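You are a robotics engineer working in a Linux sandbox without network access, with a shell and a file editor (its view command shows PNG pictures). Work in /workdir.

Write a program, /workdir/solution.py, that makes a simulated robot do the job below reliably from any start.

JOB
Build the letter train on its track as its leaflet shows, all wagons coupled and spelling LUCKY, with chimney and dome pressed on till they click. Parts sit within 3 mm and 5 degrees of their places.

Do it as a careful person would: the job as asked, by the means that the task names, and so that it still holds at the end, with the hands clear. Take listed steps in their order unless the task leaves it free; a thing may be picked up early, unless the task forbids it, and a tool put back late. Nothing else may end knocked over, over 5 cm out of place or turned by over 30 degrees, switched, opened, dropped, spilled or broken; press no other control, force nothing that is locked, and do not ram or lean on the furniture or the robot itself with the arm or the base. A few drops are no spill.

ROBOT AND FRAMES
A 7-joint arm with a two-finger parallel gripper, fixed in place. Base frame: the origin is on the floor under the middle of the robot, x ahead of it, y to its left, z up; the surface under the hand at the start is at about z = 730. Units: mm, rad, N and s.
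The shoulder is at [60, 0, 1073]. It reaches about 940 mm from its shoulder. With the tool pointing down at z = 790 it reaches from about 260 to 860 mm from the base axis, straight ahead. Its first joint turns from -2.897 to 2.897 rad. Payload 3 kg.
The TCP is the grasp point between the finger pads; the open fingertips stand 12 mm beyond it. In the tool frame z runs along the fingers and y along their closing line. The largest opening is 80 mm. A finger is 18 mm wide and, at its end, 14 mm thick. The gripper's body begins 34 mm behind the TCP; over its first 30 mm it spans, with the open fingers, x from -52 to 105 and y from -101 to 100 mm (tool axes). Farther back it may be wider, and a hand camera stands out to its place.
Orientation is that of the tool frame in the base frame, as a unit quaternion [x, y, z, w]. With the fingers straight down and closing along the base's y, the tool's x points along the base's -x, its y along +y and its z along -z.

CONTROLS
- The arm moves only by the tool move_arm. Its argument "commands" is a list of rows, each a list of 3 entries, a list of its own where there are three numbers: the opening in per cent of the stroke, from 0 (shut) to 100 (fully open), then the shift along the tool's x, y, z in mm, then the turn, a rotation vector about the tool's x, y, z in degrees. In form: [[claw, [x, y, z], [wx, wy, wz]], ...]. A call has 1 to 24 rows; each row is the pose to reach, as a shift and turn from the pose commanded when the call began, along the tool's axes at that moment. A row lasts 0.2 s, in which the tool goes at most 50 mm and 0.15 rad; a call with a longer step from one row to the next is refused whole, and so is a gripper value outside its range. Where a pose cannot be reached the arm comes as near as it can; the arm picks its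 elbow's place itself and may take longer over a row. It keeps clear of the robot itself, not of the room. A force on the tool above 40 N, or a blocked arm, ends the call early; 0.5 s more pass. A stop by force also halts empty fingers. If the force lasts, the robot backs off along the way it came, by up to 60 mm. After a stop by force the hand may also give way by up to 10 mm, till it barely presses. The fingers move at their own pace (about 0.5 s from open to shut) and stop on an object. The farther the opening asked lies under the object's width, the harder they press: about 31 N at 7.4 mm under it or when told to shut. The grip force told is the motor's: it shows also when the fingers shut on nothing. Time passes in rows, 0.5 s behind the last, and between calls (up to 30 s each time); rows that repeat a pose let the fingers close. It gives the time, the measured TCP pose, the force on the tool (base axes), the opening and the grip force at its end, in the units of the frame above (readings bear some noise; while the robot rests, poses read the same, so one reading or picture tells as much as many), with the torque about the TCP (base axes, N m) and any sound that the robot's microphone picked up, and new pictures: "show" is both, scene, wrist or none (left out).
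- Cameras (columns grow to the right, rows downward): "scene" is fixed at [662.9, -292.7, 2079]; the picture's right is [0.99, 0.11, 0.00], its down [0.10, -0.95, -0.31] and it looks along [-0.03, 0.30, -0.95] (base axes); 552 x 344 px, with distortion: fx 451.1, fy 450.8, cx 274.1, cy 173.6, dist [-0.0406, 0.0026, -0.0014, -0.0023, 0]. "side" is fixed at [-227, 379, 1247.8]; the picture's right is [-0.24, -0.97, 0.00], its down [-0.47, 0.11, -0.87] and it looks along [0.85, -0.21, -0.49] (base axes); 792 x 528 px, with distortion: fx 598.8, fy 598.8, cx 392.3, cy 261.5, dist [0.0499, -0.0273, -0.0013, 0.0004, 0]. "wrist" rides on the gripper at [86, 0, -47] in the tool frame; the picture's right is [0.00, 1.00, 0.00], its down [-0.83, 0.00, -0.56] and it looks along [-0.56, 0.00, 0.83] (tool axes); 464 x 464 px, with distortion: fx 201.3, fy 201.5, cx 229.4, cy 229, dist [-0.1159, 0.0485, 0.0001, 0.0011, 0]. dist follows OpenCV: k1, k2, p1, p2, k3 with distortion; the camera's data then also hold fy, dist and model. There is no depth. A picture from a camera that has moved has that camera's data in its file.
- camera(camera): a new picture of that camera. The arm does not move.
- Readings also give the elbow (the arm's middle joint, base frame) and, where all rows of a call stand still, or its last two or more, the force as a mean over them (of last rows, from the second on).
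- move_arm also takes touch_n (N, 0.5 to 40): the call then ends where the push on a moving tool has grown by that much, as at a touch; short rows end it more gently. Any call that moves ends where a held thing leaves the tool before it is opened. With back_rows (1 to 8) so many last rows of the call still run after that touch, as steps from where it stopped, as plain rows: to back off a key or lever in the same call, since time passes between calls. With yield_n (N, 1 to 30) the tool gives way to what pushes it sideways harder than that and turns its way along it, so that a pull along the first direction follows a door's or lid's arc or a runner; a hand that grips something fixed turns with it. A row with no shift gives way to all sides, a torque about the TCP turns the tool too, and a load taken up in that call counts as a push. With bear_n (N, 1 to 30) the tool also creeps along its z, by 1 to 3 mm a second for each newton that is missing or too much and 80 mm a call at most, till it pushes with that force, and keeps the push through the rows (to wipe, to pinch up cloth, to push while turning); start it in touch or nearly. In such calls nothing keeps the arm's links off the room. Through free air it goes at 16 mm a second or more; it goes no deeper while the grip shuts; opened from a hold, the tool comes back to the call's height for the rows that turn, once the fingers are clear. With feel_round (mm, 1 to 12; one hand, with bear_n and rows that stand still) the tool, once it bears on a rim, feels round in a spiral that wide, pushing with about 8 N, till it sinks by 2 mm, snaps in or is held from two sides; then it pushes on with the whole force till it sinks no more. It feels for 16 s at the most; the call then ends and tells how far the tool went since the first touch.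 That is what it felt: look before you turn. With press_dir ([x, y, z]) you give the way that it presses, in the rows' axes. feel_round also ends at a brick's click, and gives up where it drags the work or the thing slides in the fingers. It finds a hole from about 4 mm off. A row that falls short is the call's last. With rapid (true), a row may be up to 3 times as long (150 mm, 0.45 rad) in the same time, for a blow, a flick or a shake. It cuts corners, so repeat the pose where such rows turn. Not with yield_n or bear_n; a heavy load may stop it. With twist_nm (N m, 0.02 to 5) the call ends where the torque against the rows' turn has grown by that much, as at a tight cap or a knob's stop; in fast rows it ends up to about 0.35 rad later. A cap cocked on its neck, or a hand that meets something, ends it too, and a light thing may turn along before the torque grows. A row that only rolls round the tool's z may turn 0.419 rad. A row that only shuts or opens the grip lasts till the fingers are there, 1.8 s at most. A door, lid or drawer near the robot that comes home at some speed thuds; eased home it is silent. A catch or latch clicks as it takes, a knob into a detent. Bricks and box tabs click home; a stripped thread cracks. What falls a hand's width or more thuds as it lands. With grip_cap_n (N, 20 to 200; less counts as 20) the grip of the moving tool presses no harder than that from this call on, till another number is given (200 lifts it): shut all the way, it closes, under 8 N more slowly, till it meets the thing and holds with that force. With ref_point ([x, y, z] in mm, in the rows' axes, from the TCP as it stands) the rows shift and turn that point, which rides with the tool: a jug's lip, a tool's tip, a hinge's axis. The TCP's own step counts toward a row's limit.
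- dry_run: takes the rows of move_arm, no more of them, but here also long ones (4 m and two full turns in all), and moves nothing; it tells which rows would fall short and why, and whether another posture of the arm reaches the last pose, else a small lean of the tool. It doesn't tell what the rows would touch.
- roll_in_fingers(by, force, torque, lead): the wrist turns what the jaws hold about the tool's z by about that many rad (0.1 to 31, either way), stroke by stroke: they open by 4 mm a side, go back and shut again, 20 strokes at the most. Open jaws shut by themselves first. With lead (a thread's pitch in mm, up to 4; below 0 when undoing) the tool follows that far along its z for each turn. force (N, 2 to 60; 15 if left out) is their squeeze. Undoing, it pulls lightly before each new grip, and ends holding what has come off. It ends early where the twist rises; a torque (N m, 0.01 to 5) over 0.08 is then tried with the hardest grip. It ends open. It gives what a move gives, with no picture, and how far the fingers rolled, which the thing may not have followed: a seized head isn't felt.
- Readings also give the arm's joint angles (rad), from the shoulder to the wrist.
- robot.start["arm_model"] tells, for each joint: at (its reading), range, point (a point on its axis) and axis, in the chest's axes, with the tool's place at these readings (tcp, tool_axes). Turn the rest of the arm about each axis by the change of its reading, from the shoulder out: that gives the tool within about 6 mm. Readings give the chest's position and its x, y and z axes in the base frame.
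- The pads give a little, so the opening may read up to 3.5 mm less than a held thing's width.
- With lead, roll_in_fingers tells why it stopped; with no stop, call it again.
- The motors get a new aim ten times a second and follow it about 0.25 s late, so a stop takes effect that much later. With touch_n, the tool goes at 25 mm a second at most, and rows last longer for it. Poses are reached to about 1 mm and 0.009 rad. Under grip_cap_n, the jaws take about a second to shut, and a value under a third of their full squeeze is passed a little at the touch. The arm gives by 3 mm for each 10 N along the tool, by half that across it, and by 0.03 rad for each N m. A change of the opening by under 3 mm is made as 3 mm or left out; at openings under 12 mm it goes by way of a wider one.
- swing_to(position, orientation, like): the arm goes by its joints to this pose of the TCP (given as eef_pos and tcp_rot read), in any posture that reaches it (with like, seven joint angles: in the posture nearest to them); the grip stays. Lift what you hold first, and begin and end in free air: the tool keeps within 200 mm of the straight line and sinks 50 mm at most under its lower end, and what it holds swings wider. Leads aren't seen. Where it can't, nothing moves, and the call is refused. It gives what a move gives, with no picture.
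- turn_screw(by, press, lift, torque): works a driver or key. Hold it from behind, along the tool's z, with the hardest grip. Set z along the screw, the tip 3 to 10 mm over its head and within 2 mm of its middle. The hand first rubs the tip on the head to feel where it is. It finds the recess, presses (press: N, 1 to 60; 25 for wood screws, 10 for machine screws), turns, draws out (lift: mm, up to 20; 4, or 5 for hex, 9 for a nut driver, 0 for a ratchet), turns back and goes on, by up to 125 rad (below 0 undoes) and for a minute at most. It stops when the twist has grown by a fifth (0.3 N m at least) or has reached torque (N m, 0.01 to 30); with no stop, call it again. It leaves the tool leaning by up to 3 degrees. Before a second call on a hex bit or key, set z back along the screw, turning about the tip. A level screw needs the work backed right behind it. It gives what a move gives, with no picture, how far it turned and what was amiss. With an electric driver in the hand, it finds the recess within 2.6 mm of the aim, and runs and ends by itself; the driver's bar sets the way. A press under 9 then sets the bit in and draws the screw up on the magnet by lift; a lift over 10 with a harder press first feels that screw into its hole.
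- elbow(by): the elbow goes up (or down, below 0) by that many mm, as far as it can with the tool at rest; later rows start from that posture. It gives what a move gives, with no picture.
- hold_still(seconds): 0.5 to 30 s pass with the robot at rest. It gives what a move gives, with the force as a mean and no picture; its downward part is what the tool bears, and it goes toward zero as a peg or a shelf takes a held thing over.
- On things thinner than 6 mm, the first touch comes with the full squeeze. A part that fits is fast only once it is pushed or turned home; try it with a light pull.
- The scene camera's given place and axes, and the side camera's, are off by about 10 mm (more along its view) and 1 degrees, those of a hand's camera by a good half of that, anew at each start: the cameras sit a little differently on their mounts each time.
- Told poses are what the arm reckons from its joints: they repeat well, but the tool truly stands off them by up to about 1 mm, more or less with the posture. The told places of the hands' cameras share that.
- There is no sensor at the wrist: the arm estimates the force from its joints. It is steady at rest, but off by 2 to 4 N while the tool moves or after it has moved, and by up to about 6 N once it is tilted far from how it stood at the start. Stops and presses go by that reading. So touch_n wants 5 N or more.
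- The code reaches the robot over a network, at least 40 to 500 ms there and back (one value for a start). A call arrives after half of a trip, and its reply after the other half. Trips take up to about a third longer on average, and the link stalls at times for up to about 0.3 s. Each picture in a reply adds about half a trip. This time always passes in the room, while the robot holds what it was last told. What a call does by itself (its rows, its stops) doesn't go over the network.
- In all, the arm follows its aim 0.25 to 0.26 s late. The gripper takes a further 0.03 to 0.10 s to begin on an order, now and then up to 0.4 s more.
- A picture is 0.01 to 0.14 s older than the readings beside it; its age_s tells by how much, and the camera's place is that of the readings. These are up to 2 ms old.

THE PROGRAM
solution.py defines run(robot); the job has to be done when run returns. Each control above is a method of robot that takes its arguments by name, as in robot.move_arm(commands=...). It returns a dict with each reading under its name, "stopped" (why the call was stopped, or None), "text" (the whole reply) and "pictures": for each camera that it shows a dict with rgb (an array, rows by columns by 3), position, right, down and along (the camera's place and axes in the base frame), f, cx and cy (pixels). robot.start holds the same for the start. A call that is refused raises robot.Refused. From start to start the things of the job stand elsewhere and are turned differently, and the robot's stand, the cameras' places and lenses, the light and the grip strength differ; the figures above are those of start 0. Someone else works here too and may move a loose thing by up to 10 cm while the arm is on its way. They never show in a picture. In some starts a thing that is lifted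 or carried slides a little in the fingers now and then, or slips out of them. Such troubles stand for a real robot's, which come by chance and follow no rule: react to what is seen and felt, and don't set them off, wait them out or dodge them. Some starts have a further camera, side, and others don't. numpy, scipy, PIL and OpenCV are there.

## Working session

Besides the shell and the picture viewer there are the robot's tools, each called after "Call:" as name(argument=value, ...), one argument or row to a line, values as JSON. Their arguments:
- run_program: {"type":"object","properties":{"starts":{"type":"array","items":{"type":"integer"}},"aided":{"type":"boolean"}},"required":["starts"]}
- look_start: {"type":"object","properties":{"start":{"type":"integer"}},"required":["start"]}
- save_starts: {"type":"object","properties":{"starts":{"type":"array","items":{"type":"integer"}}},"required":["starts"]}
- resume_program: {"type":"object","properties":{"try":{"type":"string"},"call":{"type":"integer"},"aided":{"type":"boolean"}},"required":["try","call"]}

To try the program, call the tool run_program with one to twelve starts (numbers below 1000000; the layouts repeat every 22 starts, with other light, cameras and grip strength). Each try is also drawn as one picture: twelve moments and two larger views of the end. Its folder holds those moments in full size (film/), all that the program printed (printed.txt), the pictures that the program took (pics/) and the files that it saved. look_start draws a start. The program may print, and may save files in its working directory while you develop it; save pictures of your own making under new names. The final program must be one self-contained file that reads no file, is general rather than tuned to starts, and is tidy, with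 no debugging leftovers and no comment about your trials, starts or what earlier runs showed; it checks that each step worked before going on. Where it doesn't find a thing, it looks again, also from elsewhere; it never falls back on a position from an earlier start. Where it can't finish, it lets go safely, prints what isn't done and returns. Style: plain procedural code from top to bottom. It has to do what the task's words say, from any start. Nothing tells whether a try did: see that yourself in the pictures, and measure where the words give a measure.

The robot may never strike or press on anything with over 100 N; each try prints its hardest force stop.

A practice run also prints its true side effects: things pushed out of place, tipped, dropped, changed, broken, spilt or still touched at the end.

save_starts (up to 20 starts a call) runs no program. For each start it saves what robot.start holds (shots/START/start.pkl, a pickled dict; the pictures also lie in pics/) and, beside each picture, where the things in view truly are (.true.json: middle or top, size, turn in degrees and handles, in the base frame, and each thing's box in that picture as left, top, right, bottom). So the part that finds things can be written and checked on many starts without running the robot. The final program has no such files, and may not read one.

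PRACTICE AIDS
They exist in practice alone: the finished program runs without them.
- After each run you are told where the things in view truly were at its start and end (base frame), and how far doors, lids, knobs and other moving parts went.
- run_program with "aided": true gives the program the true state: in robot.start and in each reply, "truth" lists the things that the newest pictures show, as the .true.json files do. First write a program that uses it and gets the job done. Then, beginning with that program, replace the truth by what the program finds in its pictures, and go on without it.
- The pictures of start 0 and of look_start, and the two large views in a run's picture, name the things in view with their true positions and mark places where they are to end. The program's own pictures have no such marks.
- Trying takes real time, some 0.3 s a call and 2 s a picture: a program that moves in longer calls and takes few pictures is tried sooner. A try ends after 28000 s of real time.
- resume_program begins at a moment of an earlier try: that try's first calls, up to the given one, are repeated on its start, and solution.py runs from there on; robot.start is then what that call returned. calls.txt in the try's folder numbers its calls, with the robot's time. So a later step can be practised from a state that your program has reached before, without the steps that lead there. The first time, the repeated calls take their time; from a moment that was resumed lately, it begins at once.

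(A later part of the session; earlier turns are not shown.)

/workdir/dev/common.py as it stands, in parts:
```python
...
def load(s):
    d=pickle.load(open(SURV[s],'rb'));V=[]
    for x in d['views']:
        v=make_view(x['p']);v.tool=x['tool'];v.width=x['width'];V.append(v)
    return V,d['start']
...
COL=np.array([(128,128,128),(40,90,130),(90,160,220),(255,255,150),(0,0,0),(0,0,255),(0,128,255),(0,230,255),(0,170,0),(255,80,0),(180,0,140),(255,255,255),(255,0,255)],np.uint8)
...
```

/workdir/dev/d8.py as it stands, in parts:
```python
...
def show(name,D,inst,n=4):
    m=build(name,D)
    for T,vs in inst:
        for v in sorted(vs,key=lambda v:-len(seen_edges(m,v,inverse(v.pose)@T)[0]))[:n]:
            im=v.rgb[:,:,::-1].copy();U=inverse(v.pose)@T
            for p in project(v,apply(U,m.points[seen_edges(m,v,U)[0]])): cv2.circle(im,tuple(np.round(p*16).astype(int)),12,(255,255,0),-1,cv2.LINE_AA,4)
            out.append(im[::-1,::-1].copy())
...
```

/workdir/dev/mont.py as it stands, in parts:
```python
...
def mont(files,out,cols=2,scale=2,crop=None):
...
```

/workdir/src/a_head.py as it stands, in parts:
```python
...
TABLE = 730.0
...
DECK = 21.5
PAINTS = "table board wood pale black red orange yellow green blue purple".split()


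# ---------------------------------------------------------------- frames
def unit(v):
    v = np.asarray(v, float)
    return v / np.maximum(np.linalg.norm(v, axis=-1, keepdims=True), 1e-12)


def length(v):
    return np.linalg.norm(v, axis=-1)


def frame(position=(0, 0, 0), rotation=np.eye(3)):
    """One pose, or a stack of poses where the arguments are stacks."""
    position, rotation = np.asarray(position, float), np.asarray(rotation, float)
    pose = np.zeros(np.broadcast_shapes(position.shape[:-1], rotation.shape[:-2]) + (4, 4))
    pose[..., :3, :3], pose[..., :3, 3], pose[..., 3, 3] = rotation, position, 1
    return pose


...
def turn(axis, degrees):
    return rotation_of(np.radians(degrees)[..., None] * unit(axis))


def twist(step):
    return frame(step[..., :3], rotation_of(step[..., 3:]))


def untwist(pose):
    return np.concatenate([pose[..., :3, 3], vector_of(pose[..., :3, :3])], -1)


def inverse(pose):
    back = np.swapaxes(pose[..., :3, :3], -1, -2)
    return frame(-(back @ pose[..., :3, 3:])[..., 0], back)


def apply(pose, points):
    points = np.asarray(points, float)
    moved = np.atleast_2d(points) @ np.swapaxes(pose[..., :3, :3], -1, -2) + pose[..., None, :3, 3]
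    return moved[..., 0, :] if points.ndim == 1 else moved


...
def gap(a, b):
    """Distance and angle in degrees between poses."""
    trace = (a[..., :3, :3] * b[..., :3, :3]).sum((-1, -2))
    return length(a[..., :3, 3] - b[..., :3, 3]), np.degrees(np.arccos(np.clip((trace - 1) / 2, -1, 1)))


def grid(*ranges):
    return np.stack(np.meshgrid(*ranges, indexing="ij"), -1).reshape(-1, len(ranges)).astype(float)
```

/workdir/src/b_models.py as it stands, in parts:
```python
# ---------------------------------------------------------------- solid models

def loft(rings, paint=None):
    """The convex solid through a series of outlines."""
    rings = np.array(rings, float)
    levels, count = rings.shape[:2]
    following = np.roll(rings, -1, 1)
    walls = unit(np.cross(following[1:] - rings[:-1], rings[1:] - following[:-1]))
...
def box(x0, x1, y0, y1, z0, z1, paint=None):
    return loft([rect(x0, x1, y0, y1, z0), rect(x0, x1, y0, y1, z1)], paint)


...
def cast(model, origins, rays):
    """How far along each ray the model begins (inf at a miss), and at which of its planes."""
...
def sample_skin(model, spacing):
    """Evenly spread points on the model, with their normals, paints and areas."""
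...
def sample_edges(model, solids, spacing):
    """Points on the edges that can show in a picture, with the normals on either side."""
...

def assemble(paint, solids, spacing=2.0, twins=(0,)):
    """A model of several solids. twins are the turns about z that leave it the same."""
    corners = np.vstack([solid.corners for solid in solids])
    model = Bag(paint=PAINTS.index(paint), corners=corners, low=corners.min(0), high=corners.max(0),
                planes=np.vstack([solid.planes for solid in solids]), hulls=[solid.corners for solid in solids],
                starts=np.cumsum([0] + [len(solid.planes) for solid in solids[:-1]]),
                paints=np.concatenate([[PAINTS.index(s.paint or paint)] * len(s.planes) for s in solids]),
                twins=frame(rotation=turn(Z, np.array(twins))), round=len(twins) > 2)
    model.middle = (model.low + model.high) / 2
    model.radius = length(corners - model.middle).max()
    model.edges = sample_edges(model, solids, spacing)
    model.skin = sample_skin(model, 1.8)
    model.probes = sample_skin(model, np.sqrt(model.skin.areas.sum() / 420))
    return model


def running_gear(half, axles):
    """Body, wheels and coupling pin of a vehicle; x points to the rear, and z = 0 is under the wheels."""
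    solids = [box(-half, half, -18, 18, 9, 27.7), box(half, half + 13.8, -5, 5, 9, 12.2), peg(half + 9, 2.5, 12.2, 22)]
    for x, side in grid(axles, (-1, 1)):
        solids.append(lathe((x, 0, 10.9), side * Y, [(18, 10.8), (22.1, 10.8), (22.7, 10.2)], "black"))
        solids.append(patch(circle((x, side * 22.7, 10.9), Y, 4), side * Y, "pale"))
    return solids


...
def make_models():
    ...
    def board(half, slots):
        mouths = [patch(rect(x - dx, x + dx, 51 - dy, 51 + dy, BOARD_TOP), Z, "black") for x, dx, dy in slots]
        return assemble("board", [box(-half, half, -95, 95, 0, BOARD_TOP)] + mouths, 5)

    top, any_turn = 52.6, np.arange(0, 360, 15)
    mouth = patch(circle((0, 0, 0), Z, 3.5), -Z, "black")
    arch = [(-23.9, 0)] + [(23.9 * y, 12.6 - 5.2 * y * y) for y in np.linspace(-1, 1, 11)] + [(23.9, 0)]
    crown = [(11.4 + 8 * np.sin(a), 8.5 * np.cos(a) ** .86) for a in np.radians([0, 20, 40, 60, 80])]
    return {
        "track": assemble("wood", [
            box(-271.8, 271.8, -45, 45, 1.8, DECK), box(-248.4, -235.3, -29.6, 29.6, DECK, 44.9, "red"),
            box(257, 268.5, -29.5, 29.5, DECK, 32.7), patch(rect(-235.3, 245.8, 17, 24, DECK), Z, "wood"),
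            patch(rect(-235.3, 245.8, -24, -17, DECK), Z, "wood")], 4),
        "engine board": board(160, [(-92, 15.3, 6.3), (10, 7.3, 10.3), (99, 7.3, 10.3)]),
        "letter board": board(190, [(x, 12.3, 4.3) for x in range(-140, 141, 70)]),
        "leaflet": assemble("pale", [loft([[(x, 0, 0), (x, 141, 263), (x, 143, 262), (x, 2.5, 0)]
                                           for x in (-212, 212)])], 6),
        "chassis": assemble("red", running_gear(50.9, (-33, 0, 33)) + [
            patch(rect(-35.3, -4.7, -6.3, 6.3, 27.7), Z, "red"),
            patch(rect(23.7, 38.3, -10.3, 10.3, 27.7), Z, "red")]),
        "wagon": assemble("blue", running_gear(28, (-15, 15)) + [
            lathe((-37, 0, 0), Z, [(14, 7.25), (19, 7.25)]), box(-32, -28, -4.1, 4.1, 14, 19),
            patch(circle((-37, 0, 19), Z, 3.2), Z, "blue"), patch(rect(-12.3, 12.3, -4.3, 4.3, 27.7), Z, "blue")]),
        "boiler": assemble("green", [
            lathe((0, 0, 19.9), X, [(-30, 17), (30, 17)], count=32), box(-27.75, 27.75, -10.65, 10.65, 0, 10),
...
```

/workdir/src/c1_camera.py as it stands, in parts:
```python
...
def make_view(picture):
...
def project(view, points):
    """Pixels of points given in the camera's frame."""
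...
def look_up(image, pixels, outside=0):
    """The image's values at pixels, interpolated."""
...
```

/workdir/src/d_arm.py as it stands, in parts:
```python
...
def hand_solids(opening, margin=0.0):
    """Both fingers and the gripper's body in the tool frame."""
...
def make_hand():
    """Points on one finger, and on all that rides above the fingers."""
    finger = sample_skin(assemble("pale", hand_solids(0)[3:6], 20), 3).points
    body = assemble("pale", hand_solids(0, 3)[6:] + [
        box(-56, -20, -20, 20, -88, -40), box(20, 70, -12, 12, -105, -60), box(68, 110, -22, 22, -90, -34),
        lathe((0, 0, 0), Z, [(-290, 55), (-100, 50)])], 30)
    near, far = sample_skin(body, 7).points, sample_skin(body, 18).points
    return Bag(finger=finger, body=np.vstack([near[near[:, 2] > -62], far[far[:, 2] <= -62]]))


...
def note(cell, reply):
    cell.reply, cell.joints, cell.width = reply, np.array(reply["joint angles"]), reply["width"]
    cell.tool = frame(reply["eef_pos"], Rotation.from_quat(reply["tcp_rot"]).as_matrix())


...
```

View /tmp/a.png

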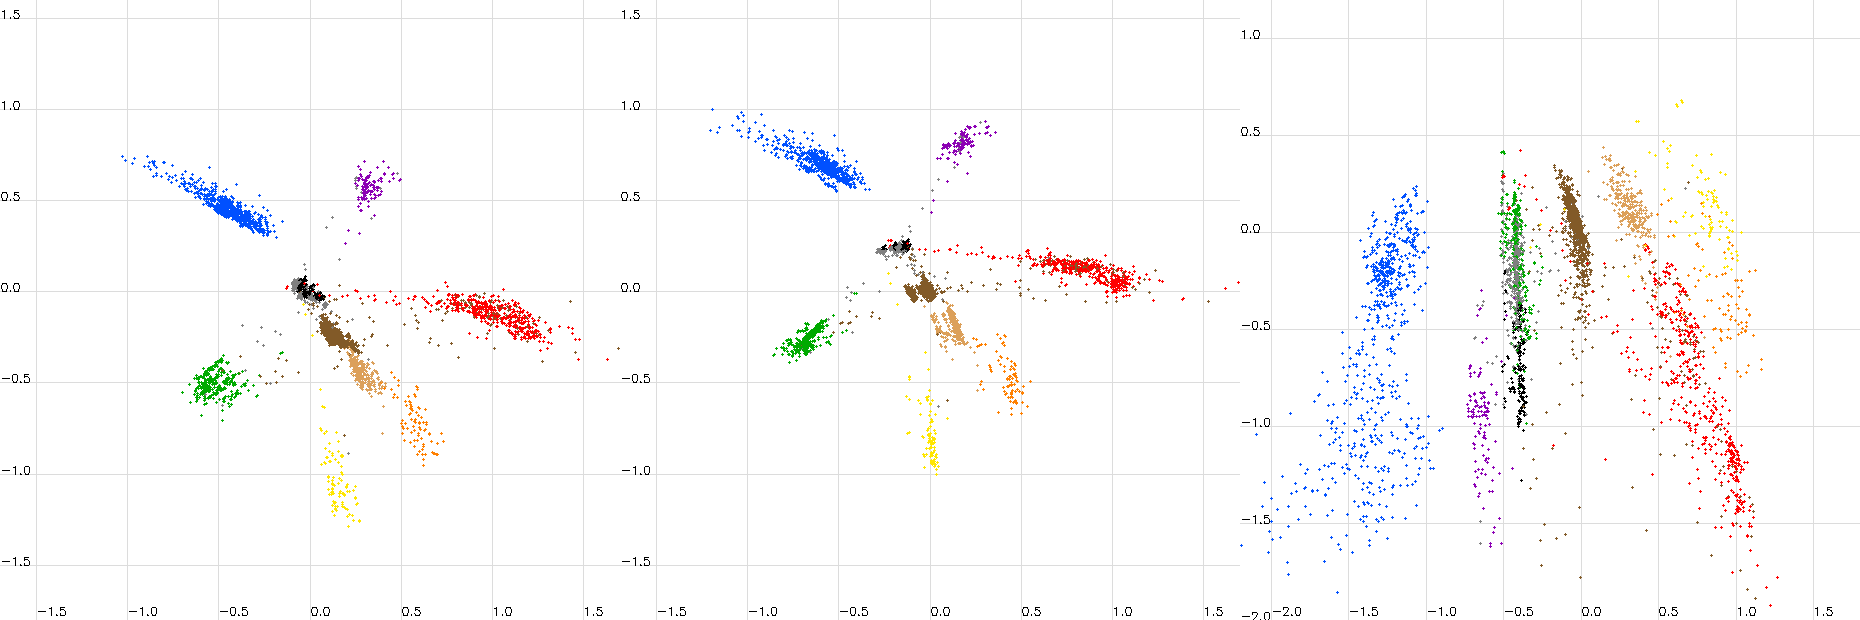

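```bash
cd /workdir/src; python3 - <<'E'
s=open('b_models.py').read()
a=s.index("def assemble(");b=s.index("def running_gear")
s=s[:a]+'''def sample_aspects(model):
    """For each direction of DIRECTIONS: the area that the model shows, and points that fill it evenly."""
    areas, points, paints = [], [], []
    for way in DIRECTIONS:
        across = np.linalg.svd(way[None])[2][1:]
        outline = model.corners @ across.T
        low, size = outline.min(0), np.ptp(outline, axis=0)
        origins = (low + SCATTER * size) @ across + 600 * way
        depth, plane = cast(model, origins, -way)
        hits = np.flatnonzero(np.isfinite(depth))
        areas.append(size.prod() * len(hits) / len(SCATTER))
        hits = np.resize(hits, 128)
        points.append(origins[hits] - depth[hits, None] * way)
        paints.append(model.paints[plane[hits]])
    return Bag(areas=np.array(areas), points=np.array(points, np.float32), paints=np.array(paints))


def join(paint, solids):
    corners = np.vstack([solid.corners for solid in solids])
    paints = [PAINTS.index(solid.paint or paint) for solid in solids]
    low, high = corners.min(0), corners.max(0)
    return Bag(paint=PAINTS.index(paint), corners=corners, low=low, high=high, middle=(low + high) / 2,
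               radius=length(corners - (low + high) / 2).max(), planes=np.vstack([solid.planes for solid in solids]),
               starts=np.cumsum([0] + [len(solid.planes) for solid in solids[:-1]]),
               paints=np.repeat(paints, [len(solid.planes) for solid in solids]),
               hulls=[solid.corners for solid, paint in zip(solids, paints) if paint >= BLACK])


def assemble(paint, solids, spacing=2.0, twins=(0,), flat=False):
    """A model of several solids. twins are the turns about z that leave it the same.

    A flat thing stays level on the table, and is known by the table around it too.
    """
    model = join(paint, solids)
    model.flat, model.twins, model.round = flat, frame(rotation=turn(Z, np.array(twins))), len(twins) > 2
    model.edges = sample_edges(model, solids, spacing)
    model.skin = sample_skin(model, 1.8)
    model.probes = sample_skin(model, np.sqrt(model.skin.areas.sum() / 420))
    (x0, y0, _), (x1, y1, _) = model.low - 25, model.high + 25
    model.aspects = sample_aspects(join(paint, solids + [box(x0, x1, y0, y1, -1, 0, "table")] * flat))
    return model


'''+s[b:]
s=s.replace("+ mouths, 5)","+ mouths, 5, flat=True)").replace('Z, "wood")], 4),','Z, "wood")], 4, flat=True),').replace("for x in (-212, 212)])], 6),","for x in (-212, 212)])], 6, flat=True),")
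s=s.replace('''# ---------------------------------------------------------------- solid models
''','''# ---------------------------------------------------------------- solid models

SCATTER = (.5 + np.arange(360)[:, None] * (.7548776662, .5698402910)) % 1
DIRECTIONS = np.array([(np.sqrt(1 - z * z) * np.cos(2.39996 * i), np.sqrt(1 - z * z) * np.sin(2.39996 * i), z)
                       for i, z in enumerate(np.linspace(-.996, .996, 260))])

''')
open('b_models.py','w').write(s)
s=open('a_head.py').read()
s=s.replace('purple".split()\n','purple".split()\nGREY, BOARD, WOOD, PALE, BLACK, RED, ORANGE, YELLOW, GREEN, BLUE, PURPLE, UNKNOWN = range(12)\n')
open('a_head.py','w').write(s)
s=open('d_arm.py').read()
s=s.replace('assemble("pale", hand_solids(0)[3:6], 20)','join("pale", hand_solids(0)[3:6])').replace('body = assemble("pale"','body = join("pale"').replace("(-100, 50)])], 30)","(-100, 50)])])")
open('d_arm.py','w').write(s)
E
cat > c2_colour.py <<'E'
def chroma_of(image):
    logs = np.log(image + 4)
    return logs[..., [0, 2]] - logs[..., 1:2]


def find_white(views):
    """The colour cast of a camera: the chroma that its grey pixels gather at."""
    chroma = np.vstack([chroma_of(view.image[::4, ::4]).reshape(-1, 2) for view in views])
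    white = np.zeros(2)
    for radius in (.2, .14, .1, .08, .07):
        near = chroma[length(chroma - white) < radius]
        white = near.mean(0) if len(near) else white
    return white


def label_pixels(view, white):
    """Tells each pixel's paint by its hue and depth of colour; greys by how bright they are in their surroundings."""
    chroma = chroma_of(view.image) - white
    hue, depth = np.degrees(np.arctan2(chroma[..., 1], chroma[..., 0])), length(chroma)
    labels = np.select(
        [depth < .13, (hue > -86) & (hue < -32) & (depth < .41), (hue > -71) & (hue < -32) & (depth < .76), depth < .27,
         hue < -175, hue < -108, hue < -69, hue < -32, hue < 25, hue < 95],
        [GREY, BOARD, WOOD, GREY, BLUE, GREEN, YELLOW, ORANGE, RED, PURPLE], BLUE).astype(np.uint8)
    light = np.log(view.image[..., 1] + 4) - np.select([labels == BOARD, labels == WOOD], [.23, .34], 0)
    usable = ((labels <= WOOD) & ~view.hidden)[::4, ::4]
    coarse = light[::4, ::4].astype(np.float32)
    usual = np.median(coarse[usable]) if usable.any() else 4.7
    around = np.full_like(coarse, usual)
    for _ in range(2):
        weight = (usable & (np.abs(coarse - around) < .35)).astype(np.float32)
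        around = (cv2.GaussianBlur(coarse * weight, (0, 0), 8) + .02 * usual) / (cv2.GaussianBlur(weight, (0, 0), 8) + .02)
    light -= cv2.resize(around, light.shape[::-1])
    labels[(labels == GREY) & (light < -.36) | (light < -1.1) & (depth < .45)] = BLACK
    labels[(depth < .25) & (light > .3)] = PALE
    labels[view.hidden] = UNKNOWN
    view.labels = labels


def agreement(paint):
    """What a pixel of each label says for or against that paint being there."""
    says = np.full(12, -.4 if paint > PALE else 0, np.float32)
    says[[GREY, BOARD, WOOD, PALE]] = -1
    says[BLACK], says[UNKNOWN], says[paint] = -.3, 0, 1
    for one, other, value in ((ORANGE, WOOD, -.3), (WOOD, ORANGE, .5), (WOOD, BOARD, -.5), (PALE, GREY, -.3),
                              (BLACK, GREY, -.6), (GREY, BLACK, 0), (GREY, PALE, 0), (GREY, BOARD, -.6)):
        if paint == one:
            says[other] = value
    return says


def draw_hulls(mask, view, pose, hulls):
    for corners in hulls:
        points = apply(inverse(view.pose) @ pose, corners)
        if (points[:, 2] > .35 * length(points)).all():
            cv2.fillConvexPoly(mask, cv2.convexHull(np.round(project(view, points)).astype(np.int32)), 1)


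def gather_evidence(views, model, others):
    """Per view, maps of the evidence for each of the model's paints, leaving out what the others explain."""
    paints = np.unique(model.aspects.paints)
    evidence = []
    for view in views:
        taken = np.zeros(view.labels.shape, np.uint8)
        for other in others:
            draw_hulls(taken, view, other.pose, other.model.hulls)
        labels = np.where(cv2.dilate(taken, np.ones((4, 4))), UNKNOWN, view.labels)
        maps = np.vstack([cv2.GaussianBlur(agreement(paint)[labels], (0, 0), 1) for paint in paints])
        offsets = np.zeros(len(PAINTS))
        offsets[paints] = np.arange(len(paints)) * view.size[1]
        evidence.append(Bag(view=view, maps=maps, offsets=offsets))
    return evidence


def read_evidence(item, points, paints):
    pixels = project(item.view, points)
    inside = (points[..., 2] > 20) & (pixels > 0).all(-1) & (pixels < item.view.size - 1).all(-1)
    pixels[..., 1] += item.offsets[paints]
    return look_up(item.maps, pixels) * inside


def rate(model, poses, evidence):
    """For each pose: the area of its silhouettes that shows the right paint, less that which doesn't."""
    total = np.zeros(len(poses))
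    for item in evidence:
        seen = (inverse(item.view.pose) @ poses).astype(np.float32)
        toward = -(apply(seen, model.middle)[:, None] @ seen[:, :3, :3])[:, 0]
        aspect = (toward @ DIRECTIONS.T).argmax(1)
        points = model.aspects.points[aspect] @ np.swapaxes(seen[:, :3, :3], 1, 2) + seen[:, None, :3, 3]
        total += read_evidence(item, points, model.aspects.paints[aspect]).mean(1) * model.aspects.areas[aspect]
    return total / len(evidence)


def climb(model, poses, evidence, stages):
    """Improves the best of the poses by random steps; a stage is (poses kept, step in mm, step in degrees)."""
    random = np.random.default_rng(0)
    free = (1, 1, 0, 0, 0, 1) if model.flat else 1
    scores = np.concatenate([rate(model, poses[first:first + 2000], evidence) for first in range(0, len(poses), 2000)])
    for keep, shift, degrees in stages:
        best = np.argsort(-scores)[:keep]
        poses, scores = poses[best], scores[best]
        for _ in range(3):
            steps = random.normal(size=(4, len(poses), 6)) * np.repeat((shift, np.radians(degrees)), 3) * free
            steps[0, :, 3:], steps[1, :, :3] = 0, 0
            tried = poses @ frame(model.middle) @ twist(steps) @ frame(-model.middle)
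            rated = rate(model, tried.reshape(-1, 4, 4), evidence).reshape(4, -1)
            pick = rated.argmax(0), np.arange(len(poses))
            better = rated[pick] > scores
            poses[better], scores[better] = tried[pick][better], rated[pick][better]
    order = np.argsort(-scores)
    return poses[order], scores[order]


E
cat > c3_edges.py <<'E'
def stiffness(shift, degrees):
    """How firmly a pose is known, from its likely error along and about the thing's own axes."""
    return np.diag(1 / np.r_[np.broadcast_to(shift, 3), np.radians(np.broadcast_to(degrees, 3))] ** 2)


def adjoint(pose):
    rotation, position = pose[:3, :3], pose[:3, 3]
    return np.block([[rotation, np.cross(position, rotation.T).T], [np.zeros((3, 3)), rotation]])


def visible_edges(view, model, pose, others):
    """Indices of the model's edge points that the view shows, and which of them are on an outline."""
    edges, eye = model.edges, apply(inverse(pose), view.pose[:3, 3])
    toward = unit(eye - edges.points)
    left, right = (toward * edges.left).sum(1), (toward * edges.right).sum(1)
    outline = left * right < 0
    points = apply(inverse(view.pose) @ pose, edges.points)
    pixels = project(view, points)
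    index = np.flatnonzero(np.where(edges.sharp, np.maximum(left, right) > .05, outline) & (points[:, 2] > 20)
                           & (pixels > 4).all(1) & (pixels < view.size - 5).all(1))
    index = index[~view.hidden[tuple(pixels[index].astype(int).T[::-1])]]
    for body, body_pose, slack in [(model, pose, .6)] + [(other.model, other.pose, 1.5) for other in others]:
        relative = inverse(body_pose) @ pose
        origin, targets = apply(relative, eye), apply(relative, edges.points[index])
        rays = unit(targets - origin)
        near = np.flatnonzero(length(np.cross(rays, body.middle - origin)) < body.radius)
        if len(near):
            index = np.delete(index, near[cast(body, origin, rays[near])[0] < length(targets[near] - origin) - slack])
    return index, outline[index]


def match_edges(view, model, pose, index, reach):
    """Seeks the picture's edge across each edge point: its offset in pixels, and how the pose would move it."""
    seen = inverse(view.pose) @ pose
    local = model.edges.points[index]
    pixels = project(view, apply(seen, local))
    rates = np.stack([(project(view, apply(seen, local + .02 * axis)) - pixels) / .02 for axis in np.eye(3)], 2)
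    along = (rates @ model.edges.tangents[index, :, None])[..., 0]
    span, along = length(along) * model.edges.share[index], unit(along)
    across = along[:, ::-1] * (-1, 1)
    offsets = np.arange(-reach - 1, reach + 1.01, .5)
    samples = pixels[:, None] + offsets[:, None] * across[:, None]
    profile = sum(look_up(view.image, samples + aside * along[:, None]) for aside in (-.8, 0, .8)) / 3
    slope = length(profile[:, 3:] - profile[:, :-3]) / 1.5
    offsets, middle = offsets[2:-3] + .25, slope[:, 1:-1]
    peaks = (middle >= slope[:, :-2]) & (middle > slope[:, 2:])
    best = (peaks * middle / (middle + 15) * np.exp(-.5 * (offsets / (.6 * reach)) ** 2)).argmax(1)
    rows = np.arange(len(best))
    before, peak, after = slope[rows, best], slope[rows, best + 1], slope[rows, best + 2]
    offset = offsets[best] + .25 * (before - after) / np.minimum(before - 2 * peak + after, -1e-6)
    push = (across[:, None] @ rates)[:, 0]
    return Bag(offset=np.where(peaks[rows, best], offset, reach), rates=np.c_[push, np.cross(local, push)], span=span,
               clear=peaks[rows, best] * peak ** 2 / (peak ** 2 + 7 ** 2))


def edge_equations(view, model, pose, index, reach):
    """Normal equations for a small twist of the pose, allowing for the view's own small error."""
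    match = match_edges(view, model, pose, index, reach)
    weight = 3 * match.clear * np.minimum(match.span / 2.5, 1) / (1 + (match.offset / (.4 * reach)) ** 2) ** 2
    matrix, vector = match.rates.T @ (match.rates * weight[:, None]), match.rates.T @ (weight * match.offset)
    lever = adjoint(inverse(pose) @ view.pose)
    soften = np.linalg.inv(np.eye(6) + matrix @ lever @ np.linalg.inv(stiffness(.12, .03)) @ lever.T)
    return soften @ matrix, soften @ vector, lever


def refine(model, pose, views, others=(), firm=None, reaches=(5, 4, 3, 2, 2)):
    """The pose that lays the model's edges on the pictures', held to the given pose by firm."""
    firm = stiffness(8, 20) if firm is None else firm
    start, visible = pose, []
    for count, reach in enumerate(reaches):
        if count % 2 == 0:
            visible = [(view, visible_edges(view, model, pose, others)[0]) for view in views]
        matrix, vector = firm.copy(), -firm @ untwist(inverse(start) @ pose)
        for view, index in visible:
            if len(index) > 4:
                more_matrix, more_vector, _ = edge_equations(view, model, pose, index, reach)
                matrix, vector = matrix + more_matrix, vector + more_vector
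        pose = pose @ twist(np.linalg.solve(matrix, vector))
    return pose


def edge_support(model, pose, views, others=()):
    """The length of edges found where the pose puts them, less a share of those missing; and the share found."""
    found, expected = 0, 1e-6
    for view in views:
        index, outline = visible_edges(view, model, pose, others)
        if len(index) > 4:
            match = match_edges(view, model, pose, index, 2)
            found += (match.span * match.clear * np.exp(-(match.offset / .8) ** 2)).sum()
            expected += (match.span * np.where(outline, 1, .6)).sum()
    return found - .35 * expected, found / expected


E
cat > c4_find.py <<'E'
# ---------------------------------------------------------------- finding things

PADS = np.array([(3, -44.6, 3.3), (3, 44.6, 3.3)])
LEVEL = stiffness((30, 30, .6), (.06, .06, 10))
ROTATIONS = Rotation.random(1500, random_state=1).as_matrix()
FLIPS = frame(rotation=[np.eye(3), *(turn(axis, angle) for axis in (X, Y, Z) for angle in (90, 180, 270)),
                        *(turn(axis, 180) for axis in (X + Y, X - Y))])


def placed(cell, *besides):
    """The things whose poses are known, other than the given ones."""
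    return [thing for thing in cell.things if thing.pose is not None and not any(thing is one for one in besides)]


def prepare(cell, view):
    """Brings a picture of the hand camera in line with what is known of its mount and colour cast."""
    view.pose = view.told @ cell.mount
    tool = view.told @ inverse(cell.lens)
    solids = hand_solids(view.width, 1)[:6]
    solids += [box(-19, 20, y, y + 26, -60, -33) for y in range(-104, 104, 26)]
    hidden = np.zeros(view.image.shape[:2], np.uint8)
    draw_hulls(hidden, view, tool, [solid.corners for solid in solids])
    hidden[max(np.flatnonzero(hidden[:, view.size[0] // 2]).tolist() or [-1]):] = 1
    view.hidden = cv2.dilate(hidden, np.ones((5, 5))) > 0
    label_pixels(view, cell.white)
    return view


def mount_from_pads(cell, views):
    """A first correction of the hand camera's mount, from where the dark pads of the open fingers show."""
    light = np.array([view.image.max(2) / np.percentile(view.image[380:].max(2), 80) for view in views])
    dark = cv2.morphologyEx((np.percentile(light, 85, axis=0) < .5).astype(np.uint8), cv2.MORPH_OPEN, np.ones((5, 5)))
    dark[:265], dark[390:] = 0, 0
    count, _, stats, centres = cv2.connectedComponentsWithStats(dark)
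    if count < 3:
        return np.eye(4)
    centres = centres[1 + np.argsort(-stats[1:, cv2.CC_STAT_AREA])[:2]]
    centres, shift = centres[np.argsort(centres[:, 0])], np.zeros(3)
    pads = apply(inverse(cell.lens), PADS)
    for _ in range(4):
        now = project(views[0], pads - shift).ravel()
        rates = np.stack([project(views[0], pads - shift - axis).ravel() - now for axis in np.eye(3)], 1)
        shift = shift + np.linalg.lstsq(rates, centres.ravel() - now, rcond=None)[0]
    return frame(shift) if length(shift) < 35 else np.eye(4)


def refine_mount(cell, views, reaches):
    """Fits the hand camera's mount and the poses of all things together."""
    things, first = placed(cell), cell.mount
    for count, reach in enumerate(reaches):
        if count % 2 == 0:
            visible = [(number, view, visible_edges(view, thing.model, thing.pose, placed(cell, thing))[0])
                       for number, thing in enumerate(things) for view in facing(views, thing.model, thing.pose, 8)]
        matrix, vector = np.zeros((6 + 6 * len(things),) * 2), np.zeros(6 + 6 * len(things))
        matrix[:6, :6] = stiffness(2, .6)
        vector[:6] = -matrix[:6, :6] @ untwist(inverse(first) @ cell.mount)
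        for number, thing in enumerate(things):
            own = slice(6 + 6 * number, 12 + 6 * number)
            matrix[own, own] = LEVEL if thing.model.flat else stiffness(3, 6)
            if thing.model.flat:
                vector[own] = -LEVEL @ untwist(inverse(levelled(thing.pose)) @ thing.pose)
        for number, view, index in visible:
            if len(index) > 4:
                more_matrix, more_vector, lever = edge_equations(view, things[number].model, things[number].pose, index, reach)
                link, own = np.c_[-lever, np.eye(6)], np.r_[0:6, 6 + 6 * number:12 + 6 * number]
                matrix[np.ix_(own, own)] += link.T @ more_matrix @ link
                vector[own] += link.T @ more_vector
        steps = twist(np.linalg.solve(matrix, vector).reshape(-1, 6))
        cell.mount = cell.mount @ steps[0]
        for thing, step in zip(things, steps[1:]):
            thing.pose = thing.pose @ step
        for view in views:
            view.pose = view.told @ cell.mount


def levelled(pose):
    return frame((*pose[:2, 3], TABLE), turn(Z, np.degrees(np.arctan2(pose[1, 0], pose[0, 0]))))


def facing(views, model, pose, count):
    """The views that show the most of a thing."""
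    shown = []
    for view in views:
        points = apply(inverse(view.pose) @ pose, model.probes.points[::7])
        pixels = np.clip(project(view, points), 0, view.size - 1).astype(int)
        free = (pixels > 0).all(1) & (pixels < view.size - 1).all(1) & ~view.hidden[pixels[:, 1], pixels[:, 0]]
        shown.append((free * (points[:, 2] > 20) / length(points)).mean())
    return [views[index] for index in np.argsort(shown)[::-1][:count] if shown[index] > .25 * max(shown) > 0]


def find_flat(model, views, guesses, others):
    """The best place for a flat thing near any of the guesses, and the share of it that the pictures bear out."""
    evidence = gather_evidence(views, model, others)
    poses, scores = climb(model, guesses, evidence, [(150, 15, 4), (40, 8, 2), (10, 4, 1), (5, 2, .5)])
    return poses[0], scores[0] / model.aspects.areas.max()


def level_poses(origin, xs, ys, headings):
    x, y, heading = grid(xs, ys, headings).T
    return origin @ frame(np.c_[x, y, 0 * x], turn(Z, heading))


def colour_peaks(model, evidence, bench, count):
    """Places over the bench at which the views agree on the model's main paint."""
    ranges = np.arange(-680, 620, 7), np.arange(-400, 200, 7), np.arange(7, 100, 12)
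    points = apply(bench, grid(*ranges))
    votes, watchers = 0, 1
    for item in evidence:
        seen = apply(inverse(item.view.pose), points).astype(np.float32)
        says = read_evidence(item, seen, model.paint) * np.minimum(300 / length(seen), 1) ** 2
        votes, watchers = votes + says, watchers + np.abs(says)
    votes = np.maximum(votes / watchers - .2, 0).reshape([len(values) for values in ranges])
    votes = ndimage.gaussian_filter(votes, .3 * model.radius / np.array([7, 7, 12]), mode="constant")
    peaks = np.flatnonzero((votes == ndimage.maximum_filter(votes, (5, 5, 9))) & (votes > max(.2 * votes.max(), .002)))
    return points[peaks[np.argsort(-votes.ravel()[peaks])[:count]]]


def distinct(model, poses, count):
    """The first of the poses that differ from one another."""
    kept = []
    for pose in poses:
        distances, angles = gap(pose @ model.twins, np.array(kept).reshape(-1, 1, 4, 4))
        if len(kept) < count and not ((distances < 7) & (angles < 20)).any():
            kept.append(pose)
    return kept


def judge(model, pose, views, others, evidence):
    """How well a pose explains the pictures: a merit to compare poses by, and the shares of paint and edges found."""
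    area = rate(model, pose[None], evidence)[0]
    gain, edges = edge_support(model, pose, views, others)
    scale = sum(view.focal[0] / length(apply(pose, model.middle) - view.pose[:3, 3]) for view in views)
    return Bag(pose=pose, merit=area / 8 + gain / scale, paint=area / model.aspects.areas.mean(), edges=edges)


def search_near(model, place, views, others, evidence):
    """The best pose of a part near a place, however it is turned."""
    views = facing(views, model, frame(place - model.middle), 6)
    evidence = [item for item in evidence if any(item.view is view for view in views)]
    if not views:
        return None
    rotations = np.vstack([ROTATIONS[:300 if model.round else None], turn(Z, np.arange(0, 360, 10))])
    poses = frame(place, rotations) @ frame(-model.middle)
    poses = climb(model, poses, evidence[:4], [(200, 4, 8), (60, 3, 8), (30, 2, 5)])[0]
    flipped = poses[0] @ frame(model.middle) @ FLIPS @ frame(-model.middle)
    poses = np.vstack([distinct(model, poses, 8), flipped])
    poses, scores = climb(model, poses, evidence, [(20, 3, 6), (20, 2, 4), (12, 1, 3), (12, .7, 2)])
    poses = distinct(model, poses[scores >= scores[0] - .2 * abs(scores[0])], 5)
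    return max((judge(model, refine(model, pose, views, others), views, others, evidence) for pose in poses),
               key=lambda fit: fit.merit)


def search(cell, thing, views, tries=3):
    """The best fit of a part anywhere on the bench, among the pixels that no other thing explains."""
    others = placed(cell, thing)
    evidence = gather_evidence(views, thing.model, others)
    fits = [search_near(thing.model, place, views, others, evidence)
            for place in colour_peaks(thing.model, evidence, cell.bench, tries)]
    return max(filter(None, fits), key=lambda fit: fit.merit, default=None)


E
cat > ../dev/p1.py <<'E'
from common import *
out=[]
for s in map(int,sys.argv[1:]):
    V,st=load(s);cell=Bag(things=[]);note(cell,st);cell.lens=inverse(cell.tool)@make_view(st['pictures']['wrist']).told
    cell.white=find_white(V);cell.mount=mount_from_pads(cell,V);print(s,cell.white,cell.mount[:3,3])
    for v in V: prepare(cell,v)
    for k in (4,7,10):
        out+=[V[k].image[::-1,::-1,::-1].astype(np.uint8),COL[V[k].labels][::-1,::-1]]
mont(out,'/tmp/a.png',6,.68)
E
cd ../dev; time python3 p1.py 0 2 6 13
```

```text
0 [-0.03 -0.04] [-2.84 -1.17  2.36]
2 [-0.03 -0.  ] [ 2.04  2.7  -5.06]
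6 [ 0.1  -0.08] [-4.09 -2.76 -0.27]
13 [-0.06  0.01] [3.06 4.51 0.5 ]
real	0m2.806s
user	0m3.516s
sys	0m0.132s
```

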